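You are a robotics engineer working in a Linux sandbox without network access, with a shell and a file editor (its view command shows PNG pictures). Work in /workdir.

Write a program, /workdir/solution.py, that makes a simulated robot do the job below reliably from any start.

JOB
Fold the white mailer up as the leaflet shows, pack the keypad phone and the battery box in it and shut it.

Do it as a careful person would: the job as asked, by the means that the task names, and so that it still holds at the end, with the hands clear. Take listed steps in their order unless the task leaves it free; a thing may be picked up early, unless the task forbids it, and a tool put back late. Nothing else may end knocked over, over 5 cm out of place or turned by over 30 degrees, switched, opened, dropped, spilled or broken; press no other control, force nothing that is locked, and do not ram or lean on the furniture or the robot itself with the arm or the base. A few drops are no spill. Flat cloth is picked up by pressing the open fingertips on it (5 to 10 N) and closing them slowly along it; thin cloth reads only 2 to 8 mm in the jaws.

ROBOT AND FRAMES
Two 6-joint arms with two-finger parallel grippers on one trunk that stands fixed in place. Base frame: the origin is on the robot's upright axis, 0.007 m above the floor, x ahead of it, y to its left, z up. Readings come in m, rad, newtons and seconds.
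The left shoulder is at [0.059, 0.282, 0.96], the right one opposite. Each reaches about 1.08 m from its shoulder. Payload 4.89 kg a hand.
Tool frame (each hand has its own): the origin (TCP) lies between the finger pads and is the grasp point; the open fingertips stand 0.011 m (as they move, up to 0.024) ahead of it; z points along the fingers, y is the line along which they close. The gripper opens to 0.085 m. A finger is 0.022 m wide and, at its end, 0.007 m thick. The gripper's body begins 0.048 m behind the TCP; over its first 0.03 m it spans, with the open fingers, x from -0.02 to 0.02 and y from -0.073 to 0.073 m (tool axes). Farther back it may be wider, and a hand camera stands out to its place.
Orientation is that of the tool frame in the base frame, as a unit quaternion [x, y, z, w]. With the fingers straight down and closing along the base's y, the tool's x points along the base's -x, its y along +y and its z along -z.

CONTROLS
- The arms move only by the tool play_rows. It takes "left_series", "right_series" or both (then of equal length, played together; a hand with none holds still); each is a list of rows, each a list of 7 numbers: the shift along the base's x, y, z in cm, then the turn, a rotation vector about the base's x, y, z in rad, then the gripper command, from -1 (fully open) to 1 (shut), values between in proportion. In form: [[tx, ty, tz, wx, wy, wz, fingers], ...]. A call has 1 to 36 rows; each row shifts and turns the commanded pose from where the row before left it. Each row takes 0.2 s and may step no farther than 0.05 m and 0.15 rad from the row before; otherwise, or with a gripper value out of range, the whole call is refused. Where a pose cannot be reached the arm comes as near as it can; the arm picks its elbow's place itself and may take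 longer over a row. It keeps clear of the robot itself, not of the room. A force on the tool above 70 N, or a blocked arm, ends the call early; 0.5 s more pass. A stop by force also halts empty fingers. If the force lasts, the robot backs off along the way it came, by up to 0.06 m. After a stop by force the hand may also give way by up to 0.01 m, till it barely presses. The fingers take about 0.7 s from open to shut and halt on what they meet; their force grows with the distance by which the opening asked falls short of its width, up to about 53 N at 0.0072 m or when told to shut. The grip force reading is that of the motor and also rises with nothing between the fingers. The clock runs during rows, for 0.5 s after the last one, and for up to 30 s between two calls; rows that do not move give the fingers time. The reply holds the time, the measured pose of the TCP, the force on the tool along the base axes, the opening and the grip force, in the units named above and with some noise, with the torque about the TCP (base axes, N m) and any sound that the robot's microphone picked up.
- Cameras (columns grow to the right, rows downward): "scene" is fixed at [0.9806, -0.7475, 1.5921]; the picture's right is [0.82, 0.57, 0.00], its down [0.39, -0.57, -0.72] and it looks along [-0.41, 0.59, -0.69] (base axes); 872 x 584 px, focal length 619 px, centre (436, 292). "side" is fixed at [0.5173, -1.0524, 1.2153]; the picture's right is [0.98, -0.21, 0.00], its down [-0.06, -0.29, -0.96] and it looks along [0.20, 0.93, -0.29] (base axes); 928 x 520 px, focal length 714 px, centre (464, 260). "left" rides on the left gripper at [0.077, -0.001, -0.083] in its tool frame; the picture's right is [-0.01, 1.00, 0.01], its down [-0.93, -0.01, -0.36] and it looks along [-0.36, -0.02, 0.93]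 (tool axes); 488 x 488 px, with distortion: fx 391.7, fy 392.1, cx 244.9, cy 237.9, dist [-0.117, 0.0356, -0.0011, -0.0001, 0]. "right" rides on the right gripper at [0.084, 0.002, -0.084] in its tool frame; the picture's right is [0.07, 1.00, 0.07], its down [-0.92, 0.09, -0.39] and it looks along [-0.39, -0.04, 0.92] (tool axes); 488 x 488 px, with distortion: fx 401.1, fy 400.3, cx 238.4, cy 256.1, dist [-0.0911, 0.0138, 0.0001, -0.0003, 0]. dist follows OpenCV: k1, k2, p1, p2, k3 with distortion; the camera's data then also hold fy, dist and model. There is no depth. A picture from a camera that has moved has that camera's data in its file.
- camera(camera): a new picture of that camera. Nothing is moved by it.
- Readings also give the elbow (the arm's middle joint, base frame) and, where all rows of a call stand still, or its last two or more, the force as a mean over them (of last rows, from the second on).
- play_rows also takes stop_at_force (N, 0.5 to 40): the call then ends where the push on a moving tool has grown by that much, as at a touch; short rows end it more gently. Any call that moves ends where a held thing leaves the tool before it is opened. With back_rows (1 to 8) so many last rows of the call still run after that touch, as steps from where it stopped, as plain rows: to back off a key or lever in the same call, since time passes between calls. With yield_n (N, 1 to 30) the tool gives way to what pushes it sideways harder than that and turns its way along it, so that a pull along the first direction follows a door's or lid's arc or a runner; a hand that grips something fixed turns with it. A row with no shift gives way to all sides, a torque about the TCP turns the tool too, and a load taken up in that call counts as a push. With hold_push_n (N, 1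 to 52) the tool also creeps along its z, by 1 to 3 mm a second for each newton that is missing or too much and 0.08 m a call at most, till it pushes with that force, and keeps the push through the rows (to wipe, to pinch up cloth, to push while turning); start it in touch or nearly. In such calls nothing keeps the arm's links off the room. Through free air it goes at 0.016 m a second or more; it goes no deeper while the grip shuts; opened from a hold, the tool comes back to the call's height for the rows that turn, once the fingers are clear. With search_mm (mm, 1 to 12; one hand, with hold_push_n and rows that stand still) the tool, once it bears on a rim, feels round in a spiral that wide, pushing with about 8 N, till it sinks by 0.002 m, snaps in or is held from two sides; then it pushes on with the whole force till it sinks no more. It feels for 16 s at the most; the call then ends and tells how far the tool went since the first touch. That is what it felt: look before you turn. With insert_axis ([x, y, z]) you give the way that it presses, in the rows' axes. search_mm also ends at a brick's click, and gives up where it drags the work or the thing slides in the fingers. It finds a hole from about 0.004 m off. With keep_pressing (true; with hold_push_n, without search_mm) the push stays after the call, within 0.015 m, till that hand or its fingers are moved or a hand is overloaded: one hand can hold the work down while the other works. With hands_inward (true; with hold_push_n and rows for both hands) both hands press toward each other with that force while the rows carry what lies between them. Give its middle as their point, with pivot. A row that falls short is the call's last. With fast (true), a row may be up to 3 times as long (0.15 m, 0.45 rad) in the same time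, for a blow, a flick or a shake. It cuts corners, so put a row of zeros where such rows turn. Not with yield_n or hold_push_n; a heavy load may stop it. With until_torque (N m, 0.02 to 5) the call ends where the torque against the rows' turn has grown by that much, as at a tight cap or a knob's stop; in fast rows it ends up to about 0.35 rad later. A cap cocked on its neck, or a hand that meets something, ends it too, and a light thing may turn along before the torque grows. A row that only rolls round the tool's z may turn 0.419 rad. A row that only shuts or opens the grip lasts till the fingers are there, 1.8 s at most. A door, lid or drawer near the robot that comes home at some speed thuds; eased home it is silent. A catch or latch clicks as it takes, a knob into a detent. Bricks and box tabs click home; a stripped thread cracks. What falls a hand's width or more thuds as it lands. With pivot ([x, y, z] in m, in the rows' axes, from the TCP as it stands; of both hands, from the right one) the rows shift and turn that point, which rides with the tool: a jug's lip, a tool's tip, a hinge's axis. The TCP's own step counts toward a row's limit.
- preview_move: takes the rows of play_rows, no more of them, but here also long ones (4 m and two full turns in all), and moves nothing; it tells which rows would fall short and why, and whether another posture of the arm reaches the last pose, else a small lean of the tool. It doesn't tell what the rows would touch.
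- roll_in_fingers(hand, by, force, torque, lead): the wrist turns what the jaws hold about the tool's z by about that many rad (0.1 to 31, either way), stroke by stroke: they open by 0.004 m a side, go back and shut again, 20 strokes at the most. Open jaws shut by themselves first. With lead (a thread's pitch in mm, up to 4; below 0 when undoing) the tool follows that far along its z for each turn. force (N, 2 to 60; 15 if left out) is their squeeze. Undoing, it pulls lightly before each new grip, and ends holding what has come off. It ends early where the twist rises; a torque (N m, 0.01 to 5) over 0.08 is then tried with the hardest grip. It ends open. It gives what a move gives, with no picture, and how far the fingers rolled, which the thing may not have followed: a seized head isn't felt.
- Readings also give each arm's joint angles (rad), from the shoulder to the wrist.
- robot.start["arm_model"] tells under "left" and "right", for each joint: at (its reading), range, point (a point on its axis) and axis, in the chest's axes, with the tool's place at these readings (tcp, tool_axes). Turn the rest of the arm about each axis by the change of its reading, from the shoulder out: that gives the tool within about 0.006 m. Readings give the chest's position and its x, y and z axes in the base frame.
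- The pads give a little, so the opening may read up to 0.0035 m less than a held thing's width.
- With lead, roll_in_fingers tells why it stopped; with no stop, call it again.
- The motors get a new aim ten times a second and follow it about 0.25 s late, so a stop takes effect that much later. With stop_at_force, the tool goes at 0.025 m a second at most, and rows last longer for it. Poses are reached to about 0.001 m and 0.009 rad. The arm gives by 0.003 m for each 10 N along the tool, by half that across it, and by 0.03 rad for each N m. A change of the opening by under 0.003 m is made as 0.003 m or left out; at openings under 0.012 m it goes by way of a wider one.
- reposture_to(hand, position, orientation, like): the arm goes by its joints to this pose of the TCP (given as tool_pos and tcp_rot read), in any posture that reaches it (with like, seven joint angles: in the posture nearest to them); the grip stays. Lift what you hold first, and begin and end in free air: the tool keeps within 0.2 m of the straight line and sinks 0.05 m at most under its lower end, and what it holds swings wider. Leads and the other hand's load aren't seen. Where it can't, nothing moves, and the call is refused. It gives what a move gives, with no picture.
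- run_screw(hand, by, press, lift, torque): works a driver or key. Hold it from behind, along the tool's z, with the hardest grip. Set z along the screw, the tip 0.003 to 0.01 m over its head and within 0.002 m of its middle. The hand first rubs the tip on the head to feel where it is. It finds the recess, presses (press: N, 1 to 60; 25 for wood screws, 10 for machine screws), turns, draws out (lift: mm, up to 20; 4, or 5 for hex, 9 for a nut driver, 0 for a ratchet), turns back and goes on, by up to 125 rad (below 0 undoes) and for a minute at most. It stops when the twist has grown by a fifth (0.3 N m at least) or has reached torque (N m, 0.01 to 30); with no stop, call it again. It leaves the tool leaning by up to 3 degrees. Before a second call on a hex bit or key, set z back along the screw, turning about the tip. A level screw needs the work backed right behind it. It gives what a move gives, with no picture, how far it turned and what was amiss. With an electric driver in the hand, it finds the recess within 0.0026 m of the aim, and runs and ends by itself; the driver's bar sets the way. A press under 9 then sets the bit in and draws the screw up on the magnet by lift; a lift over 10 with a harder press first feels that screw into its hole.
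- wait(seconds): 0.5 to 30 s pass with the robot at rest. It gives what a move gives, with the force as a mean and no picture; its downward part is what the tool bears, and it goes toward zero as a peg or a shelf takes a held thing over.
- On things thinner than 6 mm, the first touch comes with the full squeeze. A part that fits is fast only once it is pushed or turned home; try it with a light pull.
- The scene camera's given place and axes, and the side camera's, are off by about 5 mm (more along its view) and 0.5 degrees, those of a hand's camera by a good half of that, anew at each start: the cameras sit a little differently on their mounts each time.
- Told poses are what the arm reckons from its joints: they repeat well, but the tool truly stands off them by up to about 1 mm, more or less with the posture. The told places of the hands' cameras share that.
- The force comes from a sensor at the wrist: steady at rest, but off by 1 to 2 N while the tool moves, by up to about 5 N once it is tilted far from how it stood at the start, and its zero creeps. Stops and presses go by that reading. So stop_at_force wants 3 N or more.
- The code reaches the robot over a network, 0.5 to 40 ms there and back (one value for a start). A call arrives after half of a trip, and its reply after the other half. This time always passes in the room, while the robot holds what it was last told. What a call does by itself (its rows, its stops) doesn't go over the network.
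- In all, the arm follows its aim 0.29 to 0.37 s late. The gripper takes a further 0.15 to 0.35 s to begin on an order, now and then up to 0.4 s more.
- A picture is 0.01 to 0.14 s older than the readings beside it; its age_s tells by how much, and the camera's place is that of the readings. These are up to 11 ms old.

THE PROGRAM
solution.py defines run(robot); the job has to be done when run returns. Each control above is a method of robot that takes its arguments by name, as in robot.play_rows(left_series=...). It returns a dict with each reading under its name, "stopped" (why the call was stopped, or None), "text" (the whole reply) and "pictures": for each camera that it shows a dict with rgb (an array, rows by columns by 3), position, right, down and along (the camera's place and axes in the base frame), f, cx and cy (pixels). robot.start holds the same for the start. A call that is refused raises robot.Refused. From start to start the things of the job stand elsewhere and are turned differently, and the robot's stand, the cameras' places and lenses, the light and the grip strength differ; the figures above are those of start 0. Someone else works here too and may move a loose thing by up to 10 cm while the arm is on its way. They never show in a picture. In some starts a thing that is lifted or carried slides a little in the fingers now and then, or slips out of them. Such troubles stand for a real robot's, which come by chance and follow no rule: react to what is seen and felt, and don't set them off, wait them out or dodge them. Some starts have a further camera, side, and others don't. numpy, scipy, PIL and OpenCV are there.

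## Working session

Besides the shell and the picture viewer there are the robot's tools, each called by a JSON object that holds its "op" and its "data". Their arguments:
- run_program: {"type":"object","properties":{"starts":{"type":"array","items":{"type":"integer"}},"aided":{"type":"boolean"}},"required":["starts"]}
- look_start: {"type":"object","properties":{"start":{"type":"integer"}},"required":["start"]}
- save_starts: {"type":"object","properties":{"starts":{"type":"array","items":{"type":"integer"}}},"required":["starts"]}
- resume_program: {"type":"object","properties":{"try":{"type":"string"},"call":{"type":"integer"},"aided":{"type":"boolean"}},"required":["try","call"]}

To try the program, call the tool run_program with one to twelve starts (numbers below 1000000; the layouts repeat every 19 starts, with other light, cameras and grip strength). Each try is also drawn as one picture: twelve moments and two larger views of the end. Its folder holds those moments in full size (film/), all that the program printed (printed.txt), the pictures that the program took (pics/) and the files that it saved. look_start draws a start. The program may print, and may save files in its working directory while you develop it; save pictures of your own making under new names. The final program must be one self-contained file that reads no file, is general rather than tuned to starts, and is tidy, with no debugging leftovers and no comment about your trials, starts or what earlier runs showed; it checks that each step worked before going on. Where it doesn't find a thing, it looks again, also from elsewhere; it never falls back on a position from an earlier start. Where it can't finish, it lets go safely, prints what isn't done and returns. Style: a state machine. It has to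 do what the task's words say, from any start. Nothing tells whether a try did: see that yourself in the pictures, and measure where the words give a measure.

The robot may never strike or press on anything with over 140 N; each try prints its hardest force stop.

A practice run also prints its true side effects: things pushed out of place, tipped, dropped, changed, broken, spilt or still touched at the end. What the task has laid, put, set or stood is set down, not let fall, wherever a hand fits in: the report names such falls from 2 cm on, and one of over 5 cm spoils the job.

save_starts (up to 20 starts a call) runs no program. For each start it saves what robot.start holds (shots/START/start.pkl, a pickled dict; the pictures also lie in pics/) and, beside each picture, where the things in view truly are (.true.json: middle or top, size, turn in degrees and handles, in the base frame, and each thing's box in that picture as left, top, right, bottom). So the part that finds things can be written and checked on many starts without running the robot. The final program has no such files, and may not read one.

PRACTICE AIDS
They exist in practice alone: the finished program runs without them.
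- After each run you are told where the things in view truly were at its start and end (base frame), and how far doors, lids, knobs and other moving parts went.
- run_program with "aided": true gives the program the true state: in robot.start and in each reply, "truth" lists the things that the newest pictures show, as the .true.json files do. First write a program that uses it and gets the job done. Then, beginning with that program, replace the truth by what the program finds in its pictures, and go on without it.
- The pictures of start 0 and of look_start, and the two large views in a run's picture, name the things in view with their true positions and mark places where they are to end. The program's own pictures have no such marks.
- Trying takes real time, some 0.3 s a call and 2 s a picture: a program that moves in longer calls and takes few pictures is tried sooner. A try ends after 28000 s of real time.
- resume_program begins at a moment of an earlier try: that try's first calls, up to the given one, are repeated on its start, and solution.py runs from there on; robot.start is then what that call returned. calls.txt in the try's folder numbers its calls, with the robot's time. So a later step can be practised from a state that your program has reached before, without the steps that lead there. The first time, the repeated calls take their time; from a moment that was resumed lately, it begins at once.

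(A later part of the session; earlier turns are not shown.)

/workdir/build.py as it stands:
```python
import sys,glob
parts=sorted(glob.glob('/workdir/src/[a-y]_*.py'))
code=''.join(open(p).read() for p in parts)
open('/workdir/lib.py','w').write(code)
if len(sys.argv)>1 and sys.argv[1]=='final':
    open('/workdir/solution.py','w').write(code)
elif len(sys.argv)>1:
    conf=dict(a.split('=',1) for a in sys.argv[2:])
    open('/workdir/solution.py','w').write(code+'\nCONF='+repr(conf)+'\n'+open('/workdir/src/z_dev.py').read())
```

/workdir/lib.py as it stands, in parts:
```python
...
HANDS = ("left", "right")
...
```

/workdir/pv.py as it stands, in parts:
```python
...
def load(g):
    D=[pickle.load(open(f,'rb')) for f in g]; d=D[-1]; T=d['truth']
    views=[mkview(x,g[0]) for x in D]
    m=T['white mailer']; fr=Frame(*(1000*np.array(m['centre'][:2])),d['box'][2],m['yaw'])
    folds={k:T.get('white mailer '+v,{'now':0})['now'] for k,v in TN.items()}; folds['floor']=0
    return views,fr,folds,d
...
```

{"op": "run_program", "data": {"starts": [0,2,5,7,8,10,14,16], "aided": true}}

```text
start 0: the program ran to its end; ended at 717 s after 341 calls; force stops 0; side effects: none; picture: runs/053_start0/film.png
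truly, at the start (base frame, m): white mailer middle [0.677, 0.086, 0.734], turned -141.0 degrees; keypad phone middle [0.943, -0.157, 0.741], turned -34.0 degrees; white mailer inside top [0.68, 0.083, 0.736], turned -141.0 degrees; battery box middle [0.655, 0.3, 0.742], turned 172.0 degrees; white mailer left front ear middle [0.714, 0.222, 0.734], turned to -0.0 degrees (shut 90.0, open 0.0); white mailer front wall middle [0.625, 0.151, 0.734], turned to 0.0 degrees (shut 90.0, open 0.0); white mailer left outer wall middle [0.773, 0.164, 0.734], turned to -0.0 degrees (shut 90.0, open 0.0); white mailer left wall top middle [0.798, 0.185, 0.734], turned to 0.0 degrees (shut 90.0, open 0.0); white mailer left inner wall middle [0.823, 0.205, 0.734], turned to 0.0 degrees (shut 90.0, open 0.0); white mailer right front ear middle [0.537, 0.078, 0.734], turned to -0.0 degrees (shut 90.0, open 0.0); white mailer left back ear middle [0.817, 0.094, 0.734], turned to 0.0 degrees (shut 90.0, open 0.0); white mailer right outer wall middle [0.582, 0.009, 0.734], turned to -0.0 degrees (shut 90.0, open 0.0); white mailer back wall middle [0.73, 0.021, 0.734], turned to -0.0 degrees (shut 90.0, open 0.0); light switch rocker middle [0.899, 0.57, 1.185], turned to 7.0 degrees (shut -7.0, open 7.0); white mailer right wall top middle [0.557, -0.012, 0.734], turned to -0.0 degrees (shut 90.0, open 0.0); white mailer right inner wall middle [0.531, -0.032, 0.734], turned to -0.0 degrees (shut 90.0, open 0.0)
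truly, at the end (base frame, m): white mailer left wall top middle [0.627, 0.173, 0.793], turned to 93.0 degrees (shut 90.0, open 0.0); white mailer right wall top middle [0.609, -0.007, 0.793], turned to 90.1 degrees (shut 90.0, open 0.0); white mailer left outer wall middle [0.627, 0.176, 0.764], turned to 89.5 degrees (shut 90.0, open 0.0); white mailer right outer wall middle [0.609, -0.01, 0.764], turned to 89.5 degrees (shut 90.0, open 0.0); white mailer left lid wing middle [0.627, 0.163, 0.769], turned to 93.6 degrees (shut 90.0, open 0.0); white mailer right lid wing middle [0.611, 0.003, 0.769], turned to 93.8 degrees (shut 90.0, open 0.0); white mailer left inner wall middle [0.626, 0.169, 0.764], turned to 86.3 degrees (shut 90.0, open 0.0); white mailer right inner wall middle [0.609, -0.003, 0.764], turned to 89.2 degrees (shut 90.0, open 0.0); white mailer lid middle [0.618, 0.083, 0.791], turned to 91.5 degrees (shut 90.0, open 0.0); white mailer front wall middle [0.564, 0.088, 0.763], turned to 89.3 degrees (shut 90.0, open 0.0); white mailer tuck flap middle [0.567, 0.088, 0.762], turned to 88.1 degrees (shut 90.0, open 0.0); white mailer back wall middle [0.671, 0.078, 0.764], turned to 91.0 degrees (shut 90.0, open 0.0); light switch rocker middle [0.899, 0.57, 1.185], turned to 7.0 degrees (shut -7.0, open 7.0)
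truly, parts that move: white mailer left front ear turns from 90 (shut) to 0 (open) degrees: -0 at the start, -23 to 162.9 on the way, 89.6 at the end; white mailer front wall turns from 90 (shut) to 0 (open) degrees: 0 at the start, 0 to 144.7 on the way, 89.3 at the end; white mailer left outer wall turns from 90 (shut) to 0 (open) degrees: -0 at the start, -0.1 to 90.5 on the way, 89.5 at the end; white mailer left wall top turns from 90 (shut) to 0 (open) degrees: 0 at the start, 0 to 98.3 on the way, 93 at the end; white mailer left inner wall turns from 90 (shut) to 0 (open) degrees: 0 at the start, 0 to 108.8 on the way, 86.3 at the end; white mailer right front ear turns from 90 (shut) to 0 (open) degrees: -0 at the start, -23 to 160.1 on the way, 89.5 at the end; white mailer left back ear turns from 90 (shut) to 0 (open) degrees: 0 at the start, -18.9 to 159.2 on the way, 89.5 at the end; white mailer right outer wall turns from 90 (shut) to 0 (open) degrees: -0 at the start, -0 to 90.5 on the way, 89.5 at the end

start 2: the program ran to its end; ended at 662 s after 324 calls; force stops 0; side effects: none; picture: runs/053_start2/film.png
truly, at the start (base frame, m): white mailer middle [0.732, -0.029, 0.739], turned -105.0 degrees; keypad phone middle [0.637, 0.305, 0.746], turned -95.0 degrees; white mailer inside top [0.736, -0.03, 0.741], turned -105.0 degrees; battery box middle [0.839, -0.286, 0.746], turned 155.0 degrees; white mailer left inner wall middle [0.78, 0.153, 0.739], turned to 0.0 degrees (shut 90.0, open 0.0); leaflet middle [0.959, 0.251, 0.87], turned -56.0 degrees; white mailer left wall top middle [0.772, 0.121, 0.739], turned to 0.0 degrees (shut 90.0, open 0.0); white mailer left front ear middle [0.682, 0.101, 0.739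], turned to -0.0 degrees (shut 90.0, open 0.0); white mailer right inner wall middle [0.685, -0.211, 0.739], turned to 0.0 degrees (shut 90.0, open 0.0); white mailer right wall top middle [0.693, -0.18, 0.739], turned to 0.0 degrees (shut 90.0, open 0.0); white mailer left outer wall middle [0.764, 0.09, 0.739], turned to -0.0 degrees (shut 90.0, open 0.0); white mailer right front ear middle [0.624, -0.118, 0.739], turned to -0.0 degrees (shut 90.0, open 0.0); white mailer right outer wall middle [0.701, -0.148, 0.739], turned to -0.0 degrees (shut 90.0, open 0.0); white mailer right back ear middle [0.783, -0.16, 0.739], turned to 0.0 degrees (shut 90.0, open 0.0); white mailer left back ear middle [0.841, 0.06, 0.739], turned to 0.0 degrees (shut 90.0, open 0.0); white mailer front wall middle [0.652, -0.008, 0.739], turned to 0.0 degrees (shut 90.0, open 0.0)
truly, at the end (base frame, m): white mailer middle [0.631, 0.033, 0.739], turned -97.0 degrees; white mailer left wall top middle [0.643, 0.122, 0.798], turned to 91.6 degrees (shut 90.0, open 0.0); white mailer right wall top middle [0.62, -0.057, 0.798], turned to 88.8 degrees (shut 90.0, open 0.0); white mailer left front ear middle [0.613, 0.126, 0.768], turned to 89.5 degrees (shut 90.0, open 0.0); white mailer left outer wall middle [0.644, 0.126, 0.769], turned to 89.5 degrees (shut 90.0, open 0.0); white mailer left lid wing middle [0.643, 0.113, 0.774], turned to 93.4 degrees (shut 90.0, open 0.0); white mailer right outer wall middle [0.619, -0.06, 0.769], turned to 89.5 degrees (shut 90.0, open 0.0); white mailer right lid wing middle [0.622, -0.047, 0.774], turned to 92.9 degrees (shut 90.0, open 0.0); white mailer left inner wall middle [0.643, 0.119, 0.769], turned to 87.7 degrees (shut 90.0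, open 0.0); white mailer right inner wall middle [0.62, -0.053, 0.769], turned to 90.5 degrees (shut 90.0, open 0.0); white mailer lid middle [0.632, 0.033, 0.796], turned to 91.5 degrees (shut 90.0, open 0.0); white mailer front wall middle [0.578, 0.04, 0.769], turned to 89.3 degrees (shut 90.0, open 0.0); white mailer tuck flap middle [0.581, 0.04, 0.768], turned to 88.1 degrees (shut 90.0, open 0.0); white mailer back wall middle [0.684, 0.026, 0.769], turned to 91.1 degrees (shut 90.0, open 0.0); leaflet middle [0.959, 0.251, 0.87], turned -56.0 degrees
truly, parts that move: white mailer left inner wall turns from 90 (shut) to 0 (open) degrees: 0 at the start, 0 to 99.7 on the way, 87.7 at the end; white mailer left wall top turns from 90 (shut) to 0 (open) degrees: 0 at the start, 0 to 98.3 on the way, 91.6 at the end; white mailer left front ear turns from 90 (shut) to 0 (open) degrees: -0 at the start, -20.4 to 164.2 on the way, 89.5 at the end; white mailer right inner wall turns from 90 (shut) to 0 (open) degrees: 0 at the start, 0 to 116.7 on the way, 90.5 at the end; white mailer right wall top turns from 90 (shut) to 0 (open) degrees: 0 at the start, 0 to 90.2 on the way, 88.8 at the end; white mailer left outer wall turns from 90 (shut) to 0 (open) degrees: -0 at the start, -0.1 to 90.4 on the way, 89.5 at the end; white mailer right front ear turns from 90 (shut) to 0 (open) degrees: -0 at the start, -20.4 to 161.2 on the way, 89.5 at the end; white mailer right outer wall turns from 90 (shut) to 0 (open) degrees: -0 at the start, -0 to 90.5 on the way, 89.5 at the end

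start 5: the program ran to its end; ended at 865 s after 405 calls; force stops 0; side effects: none; picture: runs/053_start5/film.png
truly, at the start (base frame, m): white mailer middle [0.593, -0.541, 0.732], turned 132.0 degrees; keypad phone middle [0.706, -0.107, 0.739], turned 97.0 degrees; white mailer inside top [0.59, -0.544, 0.733], turned 132.0 degrees; battery box middle [0.815, -0.754, 0.74], turned 47.0 degrees; white mailer back wall middle [0.531, -0.597, 0.732], turned to -0.0 degrees (shut 90.0, open 0.0); white mailer lid middle [0.471, -0.652, 0.732], turned to -0.0 degrees (shut 90.0, open 0.0); white mailer right back ear middle [0.456, -0.512, 0.732], turned to 0.0 degrees (shut 90.0, open 0.0); white mailer right lid wing middle [0.401, -0.576, 0.732], turned to 0.0 degrees (shut 90.0, open 0.0); white mailer left back ear middle [0.609, -0.68, 0.732], turned to 0.0 degrees (shut 90.0, open 0.0); white mailer left lid wing middle [0.54, -0.729, 0.732], turned to 0.0 degrees (shut 90.0, open 0.0); white mailer right outer wall middle [0.51, -0.45, 0.732], turned to -0.0 degrees (shut 90.0, open 0.0); white mailer tuck flap middle [0.413, -0.705, 0.732], turned to -0.0 degrees (shut 90.0, open 0.0); white mailer left outer wall middle [0.676, -0.632, 0.732], turned to -0.0 degrees (shut 90.0, open 0.0); white mailer right wall top middle [0.488, -0.426, 0.732], turned to 0.0 degrees (shut 90.0, open 0.0); white mailer front wall middle [0.654, -0.485, 0.732], turned to 0.0 degrees (shut 90.0, open 0.0); white mailer left wall top middle [0.698, -0.656, 0.732], turned to 0.0 degrees (shut 90.0, open 0.0)
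truly, at the end (base frame, m): white mailer left wall top middle [0.582, -0.058, 0.791], turned to 85.4 degrees (shut 90.0, open 0.0); white mailer right wall top middle [0.618, -0.235, 0.791], turned to 93.4 degrees (shut 90.0, open 0.0); white mailer right outer wall middle [0.619, -0.238, 0.762], turned to 89.5 degrees (shut 90.0, open 0.0); white mailer left outer wall middle [0.581, -0.055, 0.762], turned to 89.5 degrees (shut 90.0, open 0.0); white mailer left lid wing middle [0.585, -0.067, 0.767], turned to 92.8 degrees (shut 90.0, open 0.0); white mailer right lid wing middle [0.617, -0.224, 0.767], turned to 95.0 degrees (shut 90.0, open 0.0); white mailer left inner wall middle [0.582, -0.062, 0.762], turned to 93.9 degrees (shut 90.0, open 0.0); white mailer right inner wall middle [0.617, -0.231, 0.762], turned to 85.9 degrees (shut 90.0, open 0.0); white mailer lid middle [0.6, -0.146, 0.789], turned to 91.5 degrees (shut 90.0, open 0.0); white mailer front wall middle [0.547, -0.157, 0.761], turned to 89.3 degrees (shut 90.0, open 0.0); white mailer tuck flap middle [0.55, -0.157, 0.76], turned to 88.1 degrees (shut 90.0, open 0.0); white mailer back wall middle [0.652, -0.135, 0.762], turned to 91.0 degrees (shut 90.0, open 0.0); leaflet middle [0.981, -0.4, 0.863], turned -74.0 degrees
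truly, parts that move: white mailer back wall turns from 90 (shut) to 0 (open) degrees: -0 at the start, -0 to 144.2 on the way, 91 at the end; white mailer lid turns from 90 (shut) to 0 (open) degrees: -0 at the start, -43.7 to 91.5 on the way, 91.5 at the end; white mailer right back ear turns from 90 (shut) to 0 (open) degrees: 0 at the start, -17.7 to 162.4 on the way, 89.5 at the end; white mailer right lid wing turns from 90 (shut) to 0 (open) degrees: 0 at the start, 0 to 164.1 on the way, 95 at the end; white mailer left back ear turns from 90 (shut) to 0 (open) degrees: 0 at the start, -17.7 to 158.5 on the way, 89.5 at the end; white mailer left lid wing turns from 90 (shut) to 0 (open) degrees: 0 at the start, 0 to 160.5 on the way, 92.8 at the end; white mailer right outer wall turns from 90 (shut) to 0 (open) degrees: -0 at the start, -0.1 to 90.5 on the way, 89.5 at the end; white mailer tuck flap turns from 90 (shut) to 0 (open) degrees: -0 at the start, -0.1 to 121.7 on the way, 88.1 at the end

start 7: the program ran to its end; ended at 781 s after 370 calls; force stops 0; side effects: none; picture: runs/053_start7/film.png
truly, at the start (base frame, m): white mailer middle [0.731, -0.131, 0.75], turned 14.0 degrees; keypad phone middle [0.525, 0.102, 0.757], turned 46.0 degrees; white mailer inside top [0.73, -0.127, 0.752], turned 14.0 degrees; battery box middle [1.02, -0.339, 0.758], turned -15.0 degrees; white mailer left front ear middle [0.641, -0.239, 0.75], turned to -0.0 degrees (shut 90.0, open 0.0); white mailer tuck flap middle [0.672, 0.105, 0.75], turned to -0.0 degrees (shut 90.0, open 0.0); white mailer left lid wing middle [0.59, 0.005, 0.75], turned to 0.0 degrees (shut 90.0, open 0.0); white mailer left inner wall middle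 [0.549, -0.177, 0.75], turned to -0.0 degrees (shut 90.0, open 0.0); white mailer left wall top middle [0.58, -0.169, 0.75], turned to -0.0 degrees (shut 90.0, open 0.0); white mailer left outer wall middle [0.612, -0.161, 0.75], turned to -0.0 degrees (shut 90.0, open 0.0); white mailer lid middle [0.691, 0.029, 0.75], turned to -0.0 degrees (shut 90.0, open 0.0); white mailer front wall middle [0.751, -0.212, 0.75], turned to 0.0 degrees (shut 90.0, open 0.0); white mailer left back ear middle [0.601, -0.079, 0.75], turned to 0.0 degrees (shut 90.0, open 0.0); white mailer back wall middle [0.711, -0.05, 0.75], turned to -0.0 degrees (shut 90.0, open 0.0); white mailer right lid wing middle [0.791, 0.055, 0.75], turned to 0.0 degrees (shut 90.0, open 0.0); white mailer right back ear middle [0.821, -0.024, 0.75], turned to 0.0 degrees (shut 90.0, open 0.0)
truly, at the end (base frame, m): white mailer left wall top middle [0.641, 0.1, 0.809], turned to 91.8 degrees (shut 90.0, open 0.0); white mailer right wall top middle [0.633, -0.081, 0.809], turned to 88.1 degrees (shut 90.0, open 0.0); white mailer left outer wall middle [0.641, 0.103, 0.78], turned to 89.5 degrees (shut 90.0, open 0.0); white mailer left lid wing middle [0.641, 0.09, 0.785], turned to 93.5 degrees (shut 90.0, open 0.0); white mailer right outer wall middle [0.633, -0.084, 0.78], turned to 89.5 degrees (shut 90.0, open 0.0); white mailer right lid wing middle [0.634, -0.071, 0.785], turned to 93.9 degrees (shut 90.0, open 0.0); white mailer left inner wall middle [0.641, 0.096, 0.78], turned to 87.5 degrees (shut 90.0, open 0.0); white mailer right inner wall middle [0.633, -0.077, 0.78], turned to 91.2 degrees (shut 90.0, open 0.0); white mailer lid middle [0.637, 0.009, 0.807], turned to 91.5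 degrees (shut 90.0, open 0.0); white mailer front wall middle [0.583, 0.012, 0.779], turned to 89.3 degrees (shut 90.0, open 0.0); white mailer tuck flap middle [0.586, 0.012, 0.778], turned to 88.1 degrees (shut 90.0, open 0.0); white mailer back wall middle [0.69, 0.007, 0.78], turned to 91.1 degrees (shut 90.0, open 0.0)
truly, parts that move: white mailer left front ear turns from 90 (shut) to 0 (open) degrees: -0 at the start, -21 to 160.6 on the way, 89.8 at the end; white mailer tuck flap turns from 90 (shut) to 0 (open) degrees: -0 at the start, -0.8 to 121.6 on the way, 88.1 at the end; white mailer left lid wing turns from 90 (shut) to 0 (open) degrees: 0 at the start, 0 to 161.6 on the way, 93.5 at the end; white mailer left inner wall turns from 90 (shut) to 0 (open) degrees: -0 at the start, -0 to 100 on the way, 87.5 at the end; white mailer left wall top turns from 90 (shut) to 0 (open) degrees: -0 at the start, -0 to 98.4 on the way, 91.8 at the end; white mailer left outer wall turns from 90 (shut) to 0 (open) degrees: -0 at the start, -0.1 to 90.5 on the way, 89.5 at the end; white mailer lid turns from 90 (shut) to 0 (open) degrees: -0 at the start, -44.1 to 91.5 on the way, 91.5 at the end; white mailer front wall turns from 90 (shut) to 0 (open) degrees: 0 at the start, 0 to 143.9 on the way, 89.3 at the end

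start 8: the program ran to its end; ended at 760 s after 357 calls; force stops 0; side effects: none; picture: runs/053_start8/film.png
truly, at the start (base frame, m): white mailer middle [0.725, -0.241, 0.745], turned 65.0 degrees; keypad phone middle [0.555, 0.069, 0.752], turned -75.0 degrees; white mailer inside top [0.721, -0.239, 0.747], turned 65.0 degrees; battery box middle [0.935, -0.427, 0.753], turned 74.0 degrees; white mailer right lid wing middle [0.618, -0.077, 0.745], turned to 0.0 degrees (shut 90.0, open 0.0); white mailer left back ear middle [0.602, -0.31, 0.745], turned to 0.0 degrees (shut 90.0, open 0.0); white mailer left inner wall middle [0.645, -0.412, 0.745], turned to 0.0 degrees (shut 90.0, open 0.0); white mailer left wall top middle [0.659, -0.383, 0.745], turned to -0.0 degrees (shut 90.0, open 0.0); white mailer left lid wing middle [0.531, -0.265, 0.745], turned to 0.0 degrees (shut 90.0, open 0.0); white mailer left outer wall middle [0.673, -0.353, 0.745], turned to -0.0 degrees (shut 90.0, open 0.0); white mailer tuck flap middle [0.504, -0.138, 0.745], turned to -0.0 degrees (shut 90.0, open 0.0); white mailer right back ear middle [0.698, -0.103, 0.745], turned to 0.0 degrees (shut 90.0, open 0.0); white mailer left front ear middle [0.751, -0.379, 0.745], turned to -0.0 degrees (shut 90.0, open 0.0); white mailer lid middle [0.575, -0.171, 0.745], turned to -0.0 degrees (shut 90.0, open 0.0); white mailer back wall middle [0.649, -0.206, 0.745], turned to -0.0 degrees (shut 90.0, open 0.0); white mailer right inner wall middle [0.804, -0.071, 0.745], turned to 0.0 degrees (shut 90.0, open 0.0)
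truly, at the end (base frame, m): white mailer middle [0.569, -0.004, 0.745], turned -101.0 degrees; white mailer left wall top middle [0.587, 0.085, 0.804], turned to 93.4 degrees (shut 90.0, open 0.0); white mailer right wall top middle [0.552, -0.092, 0.804], turned to 90.7 degrees (shut 90.0, open 0.0); white mailer left outer wall middle [0.588, 0.088, 0.775], turned to 89.5 degrees (shut 90.0, open 0.0); white mailer right front ear middle [0.522, -0.086, 0.774], turned to 89.5 degrees (shut 90.0, open 0.0); white mailer left lid wing middle [0.586, 0.075, 0.78], turned to 93.7 degrees (shut 90.0, open 0.0); white mailer right outer wall middle [0.551, -0.095, 0.775], turned to 89.5 degrees (shut 90.0, open 0.0); white mailer right lid wing middle [0.554, -0.083, 0.78], turned to 92.6 degrees (shut 90.0, open 0.0); white mailer left inner wall middle [0.587, 0.081, 0.775], turned to 85.9 degrees (shut 90.0, open 0.0); white mailer right inner wall middle [0.552, -0.088, 0.775], turned to 88.6 degrees (shut 90.0, open 0.0); white mailer lid middle [0.57, -0.004, 0.802], turned to 91.4 degrees (shut 90.0, open 0.0); white mailer front wall middle [0.516, 0.007, 0.775], turned to 89.3 degrees (shut 90.0, open 0.0); white mailer tuck flap middle [0.519, 0.006, 0.774], turned to 88.1 degrees (shut 90.0, open 0.0); white mailer back wall middle [0.622, -0.014, 0.775], turned to 91.1 degrees (shut 90.0, open 0.0); light switch rocker middle [0.917, 0.347, 1.197], turned to 7.0 degrees (shut -7.0, open 7.0); leaflet middle [0.938, 0.076, 0.876], turned -49.0 degrees
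truly, parts that move: white mailer right lid wing turns from 90 (shut) to 0 (open) degrees: 0 at the start, 0 to 159.9 on the way, 92.6 at the end; white mailer left back ear turns from 90 (shut) to 0 (open) degrees: 0 at the start, -18.2 to 160 on the way, 89.5 at the end; white mailer left inner wall turns from 90 (shut) to 0 (open) degrees: 0 at the start, 0 to 107.3 on the way, 85.9 at the end; white mailer left wall top turns from 90 (shut) to 0 (open) degrees: -0 at the start, -0 to 98.3 on the way, 93.4 at the end; white mailer left lid wing turns from 90 (shut) to 0 (open) degrees: 0 at the start, 0 to 162.1 on the way, 93.7 at the end; white mailer left outer wall turns from 90 (shut) to 0 (open) degrees: -0 at the start, -0.1 to 90.5 on the way, 89.5 at the end; white mailer tuck flap turns from 90 (shut) to 0 (open) degrees: -0 at the start, -0.4 to 124.3 on the way, 88.1 at the end; white mailer right back ear turns from 90 (shut) to 0 (open) degrees: 0 at the start, -18.2 to 160.4 on the way, 89.5 at the end

start 10: the program ran to its end; ended at 808 s after 395 calls; force stops 0; side effects: pk battery broken; picture: runs/053_start10/film.png
truly, at the start (base frame, m): white mailer middle [0.727, 0.19, 0.749], turned 101.0 degrees; keypad phone middle [0.957, -0.03, 0.755], turned 146.0 degrees; white mailer inside top [0.723, 0.189, 0.75], turned 101.0 degrees; battery box middle [0.507, 0.475, 0.756], turned 99.0 degrees; white mailer right lid wing middle [0.544, 0.259, 0.749], turned to 0.0 degrees (shut 90.0, open 0.0); white mailer right back ear middle [0.624, 0.285, 0.749], turned to 0.0 degrees (shut 90.0, open 0.0); white mailer right inner wall middle [0.69, 0.375, 0.749], turned to 0.0 degrees (shut 90.0, open 0.0); white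 mailer right wall top middle [0.696, 0.343, 0.749], turned to 0.0 degrees (shut 90.0, open 0.0); white mailer tuck flap middle [0.488, 0.142, 0.749], turned to -0.0 degrees (shut 90.0, open 0.0); white mailer lid middle [0.565, 0.158, 0.749], turned to -0.0 degrees (shut 90.0, open 0.0); white mailer right outer wall middle [0.703, 0.311, 0.749], turned to -0.0 degrees (shut 90.0, open 0.0); white mailer back wall middle [0.645, 0.174, 0.749], turned to -0.0 degrees (shut 90.0, open 0.0)
truly, at the end (base frame, m): white mailer left wall top middle [0.665, 0.216, 0.808], turned to 93.5 degrees (shut 90.0, open 0.0); white mailer right wall top middle [0.627, 0.04, 0.808], turned to 88.2 degrees (shut 90.0, open 0.0); white mailer left outer wall middle [0.666, 0.22, 0.778], turned to 89.6 degrees (shut 90.0, open 0.0); white mailer left lid wing middle [0.664, 0.207, 0.784], turned to 93.3 degrees (shut 90.0, open 0.0); white mailer right outer wall middle [0.626, 0.037, 0.778], turned to 89.5 degrees (shut 90.0, open 0.0); white mailer right lid wing middle [0.63, 0.049, 0.784], turned to 94.2 degrees (shut 90.0, open 0.0); white mailer left inner wall middle [0.664, 0.213, 0.778], turned to 85.8 degrees (shut 90.0, open 0.0); white mailer right inner wall middle [0.628, 0.044, 0.779], turned to 91.1 degrees (shut 90.0, open 0.0); white mailer lid middle [0.647, 0.128, 0.805], turned to 91.4 degrees (shut 90.0, open 0.0); white mailer front wall middle [0.593, 0.14, 0.778], turned to 89.3 degrees (shut 90.0, open 0.0); white mailer tuck flap middle [0.596, 0.139, 0.777], turned to 88.1 degrees (shut 90.0, open 0.0); white mailer back wall middle [0.698, 0.117, 0.778], turned to 91.1 degrees (shut 90.0, open 0.0); leaflet middle [0.956, 0.425, 0.88], turned -38.0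 degrees; light switch rocker middle [0.802, 0.69, 1.2], turned to 7.0 degrees (shut -7.0, open 7.0)
truly, parts that move: white mailer right lid wing turns from 90 (shut) to 0 (open) degrees: 0 at the start, 0 to 162.8 on the way, 94.2 at the end; white mailer right back ear turns from 90 (shut) to 0 (open) degrees: 0 at the start, -18.1 to 157.5 on the way, 89.5 at the end; white mailer right inner wall turns from 90 (shut) to 0 (open) degrees: 0 at the start, 0 to 114.3 on the way, 91.1 at the end; white mailer right wall top turns from 90 (shut) to 0 (open) degrees: 0 at the start, 0 to 89.7 on the way, 88.2 at the end; white mailer tuck flap turns from 90 (shut) to 0 (open) degrees: -0 at the start, -0.5 to 119.3 on the way, 88.1 at the end; white mailer lid turns from 90 (shut) to 0 (open) degrees: -0 at the start, -43.5 to 91.4 on the way, 91.4 at the end; white mailer right outer wall turns from 90 (shut) to 0 (open) degrees: -0 at the start, -0 to 90.6 on the way, 89.5 at the end; white mailer back wall turns from 90 (shut) to 0 (open) degrees: -0 at the start, -0 to 144.3 on the way, 91.1 at the end

start 14: the program ran to its end; ended at 840 s after 361 calls; force stops 1, the hardest at 70 N; side effects: none; picture: runs/053_start14/film.png
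truly, at the start (base frame, m): white mailer middle [0.656, -0.272, 0.734], turned -19.0 degrees; keypad phone middle [0.483, -0.034, 0.74], turned -167.0 degrees; white mailer inside top [0.658, -0.268, 0.736], turned -19.0 degrees; battery box middle [0.866, -0.502, 0.742], turned -142.0 degrees; white mailer left lid wing middle [0.612, -0.082, 0.734], turned to 0.0 degrees (shut 90.0, open 0.0); white mailer tuck flap middle [0.735, -0.041, 0.734], turned to -0.0 degrees (shut 90.0, open 0.0); white mailer left back ear middle [0.575, -0.158, 0.734], turned to 0.0 degrees (shut 90.0, open 0.0); white mailer left front ear middle [0.522, -0.313, 0.734], turned to -0.0 degrees (shut 90.0, open 0.0); white mailer lid middle [0.71, -0.115, 0.734], turned to -0.0 degrees (shut 90.0, open 0.0); white mailer front wall middle [0.629, -0.351, 0.734], turned to 0.0 degrees (shut 90.0, open 0.0); white mailer back wall middle [0.683, -0.193, 0.734], turned to -0.0 degrees (shut 90.0, open 0.0); white mailer left inner wall middle [0.478, -0.211, 0.734], turned to 0.0 degrees (shut 90.0, open 0.0); white mailer left wall top middle [0.509, -0.222, 0.734], turned to 0.0 degrees (shut 90.0, open 0.0); white mailer left outer wall middle [0.54, -0.232, 0.734], turned to -0.0 degrees (shut 90.0, open 0.0); white mailer right front ear middle [0.737, -0.387, 0.734], turned to -0.0 degrees (shut 90.0, open 0.0); white mailer right lid wing middle [0.808, -0.148, 0.734], turned to 0.0 degrees (shut 90.0, open 0.0)
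truly, at the end (base frame, m): white mailer left wall top middle [0.566, 0.075, 0.793], turned to 89.2 degrees (shut 90.0, open 0.0); white mailer right wall top middle [0.549, -0.104, 0.793], turned to 92.7 degrees (shut 90.0, open 0.0); white mailer left outer wall middle [0.567, 0.079, 0.764], turned to 89.5 degrees (shut 90.0, open 0.0); white mailer right outer wall middle [0.548, -0.108, 0.764], turned to 89.5 degrees (shut 90.0, open 0.0); white mailer left lid wing middle [0.566, 0.066, 0.77], turned to 92.2 degrees (shut 90.0, open 0.0); white mailer right lid wing middle [0.551, -0.094, 0.77], turned to 95.4 degrees (shut 90.0, open 0.0); white mailer left inner wall middle [0.566, 0.071, 0.765], turned to 90.1 degrees (shut 90.0, open 0.0); white mailer right inner wall middle [0.549, -0.101, 0.764], turned to 86.6 degrees (shut 90.0, open 0.0); white mailer lid middle [0.558, -0.015, 0.791], turned to 91.5 degrees (shut 90.0, open 0.0); white mailer front wall middle [0.503, -0.009, 0.764], turned to 89.3 degrees (shut 90.0, open 0.0); white mailer tuck flap middle [0.506, -0.01, 0.763], turned to 88.1 degrees (shut 90.0, open 0.0); white mailer back wall middle [0.611, -0.02, 0.764], turned to 91.0 degrees (shut 90.0, open 0.0); light switch rocker middle [0.917, 0.27, 1.186], turned to 7.0 degrees (shut -7.0, open 7.0); door lever middle [0.753, 0.594, 1.014], turned to -0.0 degrees (shut 0.0, open 40.0)
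truly, parts that move: white mailer left lid wing turns from 90 (shut) to 0 (open) degrees: 0 at the start, 0 to 160.4 on the way, 92.2 at the end; white mailer tuck flap turns from 90 (shut) to 0 (open) degrees: -0 at the start, -0.6 to 117.1 on the way, 88.1 at the end; white mailer left back ear turns from 90 (shut) to 0 (open) degrees: 0 at the start, -18.7 to 160.2 on the way, 89.5 at the end; white mailer left front ear turns from 90 (shut) to 0 (open) degrees: -0 at the start, -24.6 to 158.4 on the way, 89.5 at the end; white mailer lid turns from 90 (shut) to 0 (open) degrees: -0 at the start, -43.7 to 91.5 on the way, 91.5 at the end; white mailer front wall turns from 90 (shut) to 0 (open) degrees: 0 at the start, 0 to 145.2 on the way, 89.3 at the end; white mailer back wall turns from 90 (shut) to 0 (open) degrees: -0 at the start, -0 to 144.6 on the way, 91 at the end; white mailer left inner wall turns from 90 (shut) to 0 (open) degrees: 0 at the start, 0 to 111.8 on the way, 90.1 at the end

start 16: the program ran to its end; ended at 719 s after 336 calls; force stops 0; side effects: none; picture: runs/053_start16/film.png
truly, at the start (base frame, m): white mailer middle [0.648, 0.277, 0.751], turned -80.0 degrees; keypad phone middle [0.948, 0.108, 0.758], turned -10.0 degrees; white mailer inside top [0.652, 0.278, 0.753], turned -80.0 degrees; battery box middle [0.376, 0.281, 0.759], turned 179.0 degrees; white mailer left front ear middle [0.546, 0.374, 0.751], turned to -0.0 degrees (shut 90.0, open 0.0); white mailer left inner wall middle [0.614, 0.462, 0.751], turned to 0.0 degrees (shut 90.0, open 0.0); white mailer left wall top middle [0.619, 0.431, 0.751], turned to 0.0 degrees (shut 90.0, open 0.0); white mailer left outer wall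 middle [0.625, 0.398, 0.751], turned to -0.0 degrees (shut 90.0, open 0.0); white mailer front wall middle [0.566, 0.262, 0.751], turned to 0.0 degrees (shut 90.0, open 0.0); white mailer right front ear middle [0.587, 0.151, 0.751], turned to -0.0 degrees (shut 90.0, open 0.0); white mailer left back ear middle [0.708, 0.404, 0.751], turned to 0.0 degrees (shut 90.0, open 0.0); white mailer right inner wall middle [0.682, 0.092, 0.751], turned to 0.0 degrees (shut 90.0, open 0.0); white mailer right wall top middle [0.676, 0.124, 0.751], turned to 0.0 degrees (shut 90.0, open 0.0); white mailer right outer wall middle [0.67, 0.156, 0.751], turned to -0.0 degrees (shut 90.0, open 0.0); white mailer right back ear middle [0.749, 0.181, 0.751], turned to 0.0 degrees (shut 90.0, open 0.0); white mailer back wall middle [0.73, 0.293, 0.751], turned to -0.0 degrees (shut 90.0, open 0.0)
truly, at the end (base frame, m): white mailer middle [0.636, 0.208, 0.751], turned -110.0 degrees; white mailer right wall top middle [0.605, 0.123, 0.811], turned to 88.0 degrees (shut 90.0, open 0.0); white mailer left wall top middle [0.667, 0.292, 0.81], turned to 93.3 degrees (shut 90.0, open 0.0); white mailer right outer wall middle [0.604, 0.12, 0.781], turned to 89.5 degrees (shut 90.0, open 0.0); white mailer left outer wall middle [0.668, 0.296, 0.781], turned to 89.5 degrees (shut 90.0, open 0.0); white mailer right lid wing middle [0.61, 0.131, 0.787], turned to 93.0 degrees (shut 90.0, open 0.0); white mailer left lid wing middle [0.665, 0.283, 0.787], turned to 93.6 degrees (shut 90.0, open 0.0); white mailer right inner wall middle [0.607, 0.126, 0.782], turned to 91.3 degrees (shut 90.0, open 0.0); white mailer left inner wall middle [0.666, 0.289, 0.781], turned to 86.0 degrees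 (shut 90.0, open 0.0); leaflet middle [0.869, 0.528, 0.883], turned -33.0 degrees; white mailer lid middle [0.637, 0.208, 0.808], turned to 91.5 degrees (shut 90.0, open 0.0); white mailer front wall middle [0.585, 0.226, 0.781], turned to 89.3 degrees (shut 90.0, open 0.0); white mailer tuck flap middle [0.588, 0.225, 0.78], turned to 88.1 degrees (shut 90.0, open 0.0); white mailer back wall middle [0.686, 0.189, 0.781], turned to 91.1 degrees (shut 90.0, open 0.0); light switch rocker middle [0.725, 0.786, 1.203], turned to 7.0 degrees (shut -7.0, open 7.0)
truly, parts that move: white mailer left front ear turns from 90 (shut) to 0 (open) degrees: -0 at the start, -23 to 161 on the way, 89.5 at the end; white mailer left inner wall turns from 90 (shut) to 0 (open) degrees: 0 at the start, 0 to 100.4 on the way, 86 at the end; white mailer left wall top turns from 90 (shut) to 0 (open) degrees: 0 at the start, 0 to 98 on the way, 93.3 at the end; white mailer left outer wall turns from 90 (shut) to 0 (open) degrees: -0 at the start, -0.1 to 90.5 on the way, 89.5 at the end; white mailer front wall turns from 90 (shut) to 0 (open) degrees: 0 at the start, 0 to 144.7 on the way, 89.3 at the end; white mailer right front ear turns from 90 (shut) to 0 (open) degrees: -0 at the start, -23 to 162.2 on the way, 89.5 at the end; white mailer left back ear turns from 90 (shut) to 0 (open) degrees: 0 at the start, -18.4 to 158.6 on the way, 89.5 at the end; white mailer right inner wall turns from 90 (shut) to 0 (open) degrees: 0 at the start, 0 to 110.6 on the way, 91.3 at the end
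```

```bash
cd /workdir; ./sm 053_start10 053_start14; for s in 0 2 5 7 8 16; do echo "-- $s"; grep -h "LEAF\|!!\|^[a-z_]*: \|^real" runs/053_start$s/log.txt | tr '\n' ' '; grep -o "near-\?[0-9]*" runs/053_start$s/log.txt | sed 's/near//' | sort -n | head -1; done
```

```text
#### 053_start10

survey 0 > plan [726.1 190. 749.6] 101 () ['c19', 'd2', 'c15'] [626. 130.] -101 
slide_blank 17 > LEAF(956,425 -38) 18 | 0.96 [0.2 0.7] 0.3 | 0.95 [ 0.7 -0.4] 0.3 > plan [625.3 150.4 749.6] -177 () ['d2', 'c14'] [645. 130.] -102 
drag_blank 34 | 0.98 [ 0.7 -0.5] 0.2 > plan [625.3 168.4 749.6] -177 () ['d2', 'c15'] [645. 128.] -102 
drag_blank 48 | 0.98 [ 1. -0.2] 0.1 > plan [644. 168.2 749.6] -177 () ['c15'] [644. 128.] -102 
slide_blank 62 | 0.97 [ 0.8 -0.2] 0.1 | 0.98 [ 0.7 -0.5] -0.2 > plan [645.4 127.4 749.6] -102 () [] [645. 127.] -102 
measure 78 
lift_front 97 | 0.98 [ 0.1 -0.2] -0.2 | 0.98 [ 0. -0.2] -0.2 F=32/32 
raise_back 116 | 0.95 [-0.6 -0.6] 0.0 F=32/32 B=26/26 
fold_front 130 | 0.90 [-0.6 0.1] -0.2 F=84/84 
fold_back 138 | 0.88 [-0.7 -0.1] -0.4 F=83/84 B=85/84 
fold_ears 155 | 0.88 [-0.9 0.2] -0.3 F=79/79 B=79/78 lfe=96/94 lbe=92/92 
fold_ears 174 | 0.88 [-0.7 0.2] -0.3 F=79/79 B=77/77 rfe=94/96 rbe=91/91 
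roll_side 193 | 0.89 [ 0. -0.2] -0.4 L=-22/-19 ro=90/90 
roll_side 228 | 0.89 [-0.1 -0.6] -0.3 L=-19/-19 lo=88/90 
pack 253 | 0.76 [ 0.1 -0.4] -0.3 | 0.89 [-0.7 -0.3] 0.0 L=-20/-18 phone 
pack 277 pack: a hand did not get through: stopped in row 2 (left hand): the held thing left the tool; the commanded pose is now the measured one 
recover 288 | 0.89 [-0.7 -0.2] 0.0 L=-20/-18 phone 
pack 296 | 0.85 [-0.9 -0.3] -0.0 phone | 0.89 [-0.7 -0.2] 0.0 L=-20/-18 phone battery box 
fold_wing 320 | 0.90 [-0.6 -0.6] -0.1 L=-20/-19 lw=92/93 phone battery box 
fold_wing 334 | 0.92 [ 0.1 -0.5] 0.0 L=-20/-19 rw=94/94 phone battery box 
fold_flap 348 | 0.90 [-0.3 -0.6] -0.1 L=-17/-18 T=54/54 phone battery box 
tuck_flap 364 | 0.94 [-0.4 -0.8] -0.1 L=88/87 T=109/92!! phone battery box 
press_lid 387 | 0.93 [-0.4 -0.5] -0.2 L=92/91 phone battery box 
finish 395 The mailer is folded, packed and shut. real 1097 19:14:02 
#### 053_start14

survey 0 > plan [ 657.2 -273.4 732.2] -19 ('phone',) ['c31'] [537. -13.] -101 
make_room 17 > plan [ 657.2 -273.4 732.2] -19 () ['c31'] [537. -13.] -101 
slide_blank 36 | 0.94 [1.8 0.1] 0.2 | 0.97 [1. 0.9] 0.3 > plan [537.7 -14.1 732.2] -102 () [] [538. -14.] -102 
measure 54 
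lift_front 73 | 0.98 [-0.3 -0.1] 0.4 | 0.98 [-0.3 0.2] 0.4 F=32/33 
raise_back 92 | 0.96 [-0.9 -0.3] 0.2 F=32/33 B=27/27 
fold_front 106 fold_front: a hand did not get through: stopped in row 13 (left hand): the force on the tool passed its limit at 70 N (the readings are from after the stop); the commanded pose is now the measured one 
recover 108 | 0.95 [-0.3 0.4] -0.1 F=70/70 floor=0 F=70/70 B=27/27 
fold_front 117 | 0.89 [-1.2 0.1] 0.2 F=85/85 
fold_back 128 | 0.87 [-0.7 0.5] 0.3 F=85/85 B=85/84 
fold_ears 146 | 0.90 [-0.8 0.3] 0.3 F=80/81 B=77/76 rfe=92/93 rbe=93/93 
fold_ears 165 | 0.93 [-1.3 0.6] -0.3 F=79/79 B=80/79 lfe=95/92 lbe=93/92 
roll_side 184 | 0.88 [-1.1 0.2] 0.2 L=-22/-19 lo=87/90 
roll_side 213 | 0.90 [-1.2 0.1] 0.1 L=-19/-19 ro=90/90 
pack 237 | 0.82 [-0.2 0.4] 0.1 | 0.90 [-0.4 -0.2] 0.3 L=-20/-19 phone 
pack 263 | 0.83 [ 0.5 -0.2] 0.4 phone | 0.90 [-1.1 0. ] 0.3 L=-20/-19 battery box phone 
fold_wing 288 | 0.90 [-0.3 0.5] 0.5 L=-19/-18 rw=95/96 battery box phone 
fold_wing 302 | 0.90 [-0.9 0.4] -0.4 L=-19/-19 lw=91/92 battery box phone 
fold_flap 316 | 0.87 [-0.5 0.6] -0.3 L=-17/-18 T=53/54 battery box phone 
tuck_flap 332 | 0.93 [-1.2 -0.2] 0.7 L=90/89 T=87/91 battery box phone 
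press_lid 353 | 0.92 [-1.4 -0.8] 0.7 L=89/92 battery box phone 
finish 361 The mailer is folded, packed and shut. real 1112 19:14:15 -- 0
> LEAF(1023,259 -53) 19 > obs sup 0.87 2.4s err [-0.1 -1.3] 0.6 L=87/87 T=108/93!! battery box phone real 952 19:11:37 85
-- 2
> LEAF(959,251 -56) 3 > obs sup 0.93 2.1s err [-0.1 -0.5] -0.4 L=85/87 T=108/92!! phone battery box > obs sup 0.90 1.6s err [ 0.  -0.6] -0.4 L=81/92!! phone battery box real 917 19:10:47 59
-- 5
> LEAF(981,-400 -74) 22 > obs sup 0.77 4.9s err [-0.7 -0.2] -0.4 L=-18/-18 T=69/54!! phone battery box > obs sup 0.91 2.3s err [ 0.1 -0.1] -0.3 L=87/88 T=106/92!! phone battery box real 1190 19:15:18 69
-- 7
> LEAF(1065,83 -57) 31 > obs sup 0.94 2.3s err [ 1.5 -1.1] -0.4 L=89/88 T=107/91!! battery box phone real 1051 19:13:00 68
-- 8
> LEAF(938,76 -49) 3 > obs sup 0.90 2.0s err [ 0.6 -0.3] -0.3 L=-17/-18 T=68/54!! phone battery box > obs sup 0.94 2.4s err [-0.2 -0.2] -0.4 L=89/88 T=106/92!! phone battery box real 1048 19:12:59 15
-- 16
> LEAF(869,527 -33) 3 > LEAF(869,528 -33) 215 > obs sup 0.80 7.1s err [-0.3 -0.5] 0.1 L=88/86 T=110/93!! phone battery box real 997 19:12:19 28
```

```bash
cd /workdir && sed -n '/^== pack/,/^== fold_wing/p' runs/053_start10/log.txt | cut -c1-170; grep -h "grip_gently" runs/053_start{0,2,5,7,8,14,16}/log.txt | grep -o "w[0-9]*" | tr '\n' ' '
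```

```text
== pack 253
#254 t557 look_at R(129,265,233) e(0,0,0) F(0,1,0) w85 box(0,1,1 0/0)
  items phone [957. -29.] 115x49 err [-0. -1.] 1
#256 t558 step_aside L(-200,-40,270) e(0,0,0) F(1,1,-1)
#257 t562 pick R(88,340,90) e(0,0,0) F(0,0,1) w85
  items phone [958. -29.] 117x53 err [-2.  1.] 0
#259 t563 pick R(88,342,32) e(0,0,0) F(0,0,1) w75
#260 t565 pick R(88,343,5) e(0,0,0) F(1,0,1) w75
#261 t566 grip_gently R(88,342,4) e(1,0,-1) F(0,1,0) w56
#262 t568 grip_gently R(88,343,5) e(0,0,0) F(0,1,0) w53
#263 t570 grip_gently R(88,343,4) e(0,0,-1) F(0,1,1) w50
#264 t572 grip_gently R(88,342,4) e(1,0,-1) F(0,1,0) w49
#265 t573 pick R(88,342,29) e(1,-1,0) F(0,1,0) w49
> obs sup 0.76 3.4s err [ 0.1 -0.4] -0.3
#269 t582 pack R(1,-3,50) e(1,0,0) F(1,0,0) w49 box(0,0,1 0/0)
#270 t585 set_down R(1,-3,22) e(1,0,0) F(1,1,1) w49 touch
#271 t586 set_down R(1,-2,24) e(1,0,1) F(2,0,2) w56 box(1,2,1 0/0)
#272 t588 set_down R(1,-3,93) e(1,0,0) F(1,0,1) w56
#273 t591 step_aside R(201,-40,270) e(1,0,0) F(1,0,1)
> obs sup 0.89 1.7s err [-0.7 -0.3] 0.0 L=-20/-18 phone
== check 277
== pack 277
#278 t596 look_at L(-293,-230,246) e(0,0,0) F(0,0,1) w85 box(1,0,1 -0/0)
  items batte [508. 476.] 90x58 err [-1. -1.] -0
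#280 t598 step_aside R(200,-40,270) e(0,0,0) F(1,1,1)
#281 t600 pick L(-311,-205,90) e(1,0,0) F(0,0,1) w85
  items batte [509. 476.] 92x60 err [-2. -0.] -0
#283 t602 pick L(-311,-204,32) e(0,0,0) F(0,0,1) w81
#284 t604 pick L(-311,-204,4) e(0,0,0) F(0,0,1) w81
#285 t605 grip_gently L(-311,-204,4) e(0,0,0) F(0,0,1) w62
#286 t607 grip_gently L(-311,-204,3) e(0,0,-1) F(0,0,1) w59
#287 t608 grip_gently L(-311,-204,3) e(0,0,-1) F(0,0,0) w56
#288 t610 grip_gently L(-311,-204,4) e(0,0,0) F(1,-1,4) w50 heard: crack stopped in row 2 (left hand): the held thing left the tool; the commanded pose is now the measure
pack: a hand did not get through: stopped in row 2 (left hand): the held thing left the tool; the commanded pose is now the measured one
== recover 288
#289 t612 withdraw L(-311,-204,4) e(0,0,0) F(0,-1,1) w64
#290 t614 withdraw L(-311,-204,74) e(0,0,0) F(0,0,0) w64
#291 t615 step_aside R(200,-40,270) e(0,0,0) F(1,1,1)
#292 t619 step_aside L(-201,-39,270) e(-1,1,0) F(1,1,-1)
> obs sup 0.89 1.6s err [-0.7 -0.2] 0.0 L=-20/-18 phone
== pack 296
#297 t624 look_at L(-293,-229,245) e(0,0,0) F(0,0,1) w85
  items batte [508. 476.] 90x54 err [-2. -1.] 0
#299 t625 step_aside R(200,-40,270) e(0,0,0) F(1,0,1)
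#300 t628 pick L(-311,-205,90) e(0,0,0) F(0,-1,2) w85
  items batte [509. 475.] 92x56 err [-2. -0.] 0
#302 t630 pick L(-311,-204,32) e(0,0,0) F(0,-1,2) w78
#303 t632 pick L(-311,-203,4) e(0,0,0) F(0,0,2) w78
#304 t634 grip_gently L(-311,-204,4) e(0,0,0) F(0,0,1) w59
#305 t635 grip_gently L(-311,-204,3) e(0,0,-1) F(0,0,0) w55
#306 t636 grip_gently L(-311,-204,3) e(0,0,-1) F(0,0,1) w52
#307 t638 grip_gently L(-311,-204,4) e(0,0,0) F(0,0,1) w51
#308 t639 pick L(-311,-204,28) e(0,0,0) F(0,-1,0) w51
> obs sup 0.85 0.8s err [-0.9 -0.3] -0.0 phone
#312 t645 pack L(1,-3,50) e(1,0,0) F(0,0,2) w51 box(1,0,1 0/0)
#313 t648 set_down L(1,-3,22) e(1,0,0) F(0,0,2) w51 touch
#314 t649 set_down L(1,-3,24) e(1,0,1) F(0,0,2) w58
#315 t650 set_down L(1,-3,93) e(1,0,0) F(1,0,1) w58
#316 t654 step_aside L(-199,-40,271) e(1,0,1) F(1,0,-1)
> obs sup 0.89 1.6s err [-0.7 -0.2] 0.0 L=-20/-18 phone battery box
== check 320
== fold_wing 320
w57 w54 w51 w50 w61 w58 w54 w51 w48 w48 w57 w54 w51 w49 w56 w53 w50 w48 w56 w53 w50 w48 w54 w51 w48 w46 w53 w50 w47 w46 w57 w53 w50 w49 w53 w51 w48 w46 w51 w48 w46 w60 w57 w54 w52 w53 w50 w47 w46 w52 w49 w46 w46 w57 w54 w52 w50 w60 w56 w53 w51 w51 w59 w56 w53 w51 w51 w60 w56 w53 w52 w57 w53 w50 w47 w47 w55 w52 w50 w49 
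```

```bash
cd /workdir && grep -n "^ *28[5-8]\b" runs/053_start10/calls.txt | cut -c1-400; ls runs/053_start10 | grep -v "^v[0-9]\|^s[0-9]"; python3 - <<'E'
from pv import *
for s in (0,2,5,7,8,10,14,16):
    d=pickle.load(open(sorted(glob.glob(f'runs/053_start{s}/v*.pk'))[-1],'rb'))
    print(s,[np.round(1000*np.array(d['truth'][n]['size']),1) for n in('keypad phone','battery box')])
print(d['truth']['battery box'])
E
for s in 0 2 5 7 8 14 16; do echo -n "$s: "; grep -h "grip_gently\|items.*err\| pick " runs/053_start$s/log.txt | grep -B3 grip_gently | grep -o "items [a-z]*\|x[0-9]* err\| w[0-9]*" | tr '\n' ' '; echo; done
```

```text
285:285 605.4 s play_rows
286:286 607.1 s play_rows
287:287 608.2 s play_rows
288:288 610.2 s play_rows
calls.txt
film
film.png
log.txt
pics
printed.txt
solution.py
0 [array([ 48., 115.,  17.]), array([50., 81., 19.])]
2 [array([ 49., 115.,  15.]), array([49., 79., 17.])]
5 [array([ 46., 109.,  16.]), array([49., 79., 19.])]
7 [array([ 46., 109.,  16.]), array([52., 84., 19.])]
8 [array([ 46., 109.,  16.]), array([50., 81., 19.])]
10 [array([ 49., 116.,  16.]), array([55., 89., 18.])]
14 [array([ 50., 119.,  15.]), array([52., 85., 18.])]
16 [array([ 45., 106.,  17.]), array([50., 80., 19.])]
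{'name': 'battery box', 'centre': [0.633, 0.206, 0.779], 'size': [0.05, 0.08, 0.019], 'yaw': 160.0, 'tilt': 0, 'foot_top_z': [0.77, 0.789]}
0: items batte x54 err  w77  w77  w57  w54  w51  w50 items phone x58 err  w80  w80  w61  w58  w54  w51  w48  w48 items batte x54 err  w76  w76  w57  w54  w51  w49 
2: items phone x53 err  w76  w76  w56  w53  w50  w48 items batte x53 err  w75  w75  w56  w53  w50  w48 
5: items phone x51 err  w73  w73  w54  w51  w48  w46 items phone x50 err x57 err  w72  w72  w53  w50  w47  w46 items batte x53 err  w76  w76  w57  w53  w50  w49 
7: items phone x51 err  w73  w73  w53  w51  w48  w46 items phone x48 err  w71  w71  w51  w48  w46 items batte x57 err  w79  w79  w60  w57  w54  w52 
8: items phone x50 err  w72  w72  w53  w50  w47  w46 items phone x49 err  w71  w71  w52  w49  w46  w46 items batte x54 err  w76  w76  w57  w54  w52  w50 
14: items phone x57 err  w79  w79  w60  w56  w53  w51  w51 items phone x56 err  w78  w78  w59  w56  w53  w51  w51 items batte x56 err  w79  w79  w60  w56  w53  w52 
16: items phone x53 err  w76  w76  w57  w53  w50  w47  w47 items batte x52 err  w74  w74  w55  w52  w50  w49 
```

```bash
cd /workdir && cat > exp.py <<'E'
def experiment(spy):
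    r=spy.start; hand=max(HANDS,key=lambda h:r[h+'_width'] if r[h+'_tool_pos'][2]<0.83 else 0); w0=1000*r[hand+'_width']
    def go(w,n=2):
        r=spy.play_rows(**{hand+'_series':[[0,0,0,0,0,0,1-w/42.5]]*n})
        print(f"ask {w:.1f} w {1000*r[hand+'_width']:.2f} g {r[hand+'_grasp_force']} F {np.round(r[hand+'_wrist_force'],1)} t{r['t']:.1f}",r['stopped'] or '',[l for l in r['text'].split('\n') if 'heard' in l]); return 'crack' in r['text']
    for w in np.arange(w0-1,w0-9,-0.6):
        spy.play_rows(**{hand+'_series':[[0,0,0,0,0,0,1-(w0+4)/42.5]]*2})
        if go(w): break
E
python3 build.py dev exp=exp.py
```

```text
(no output)
```

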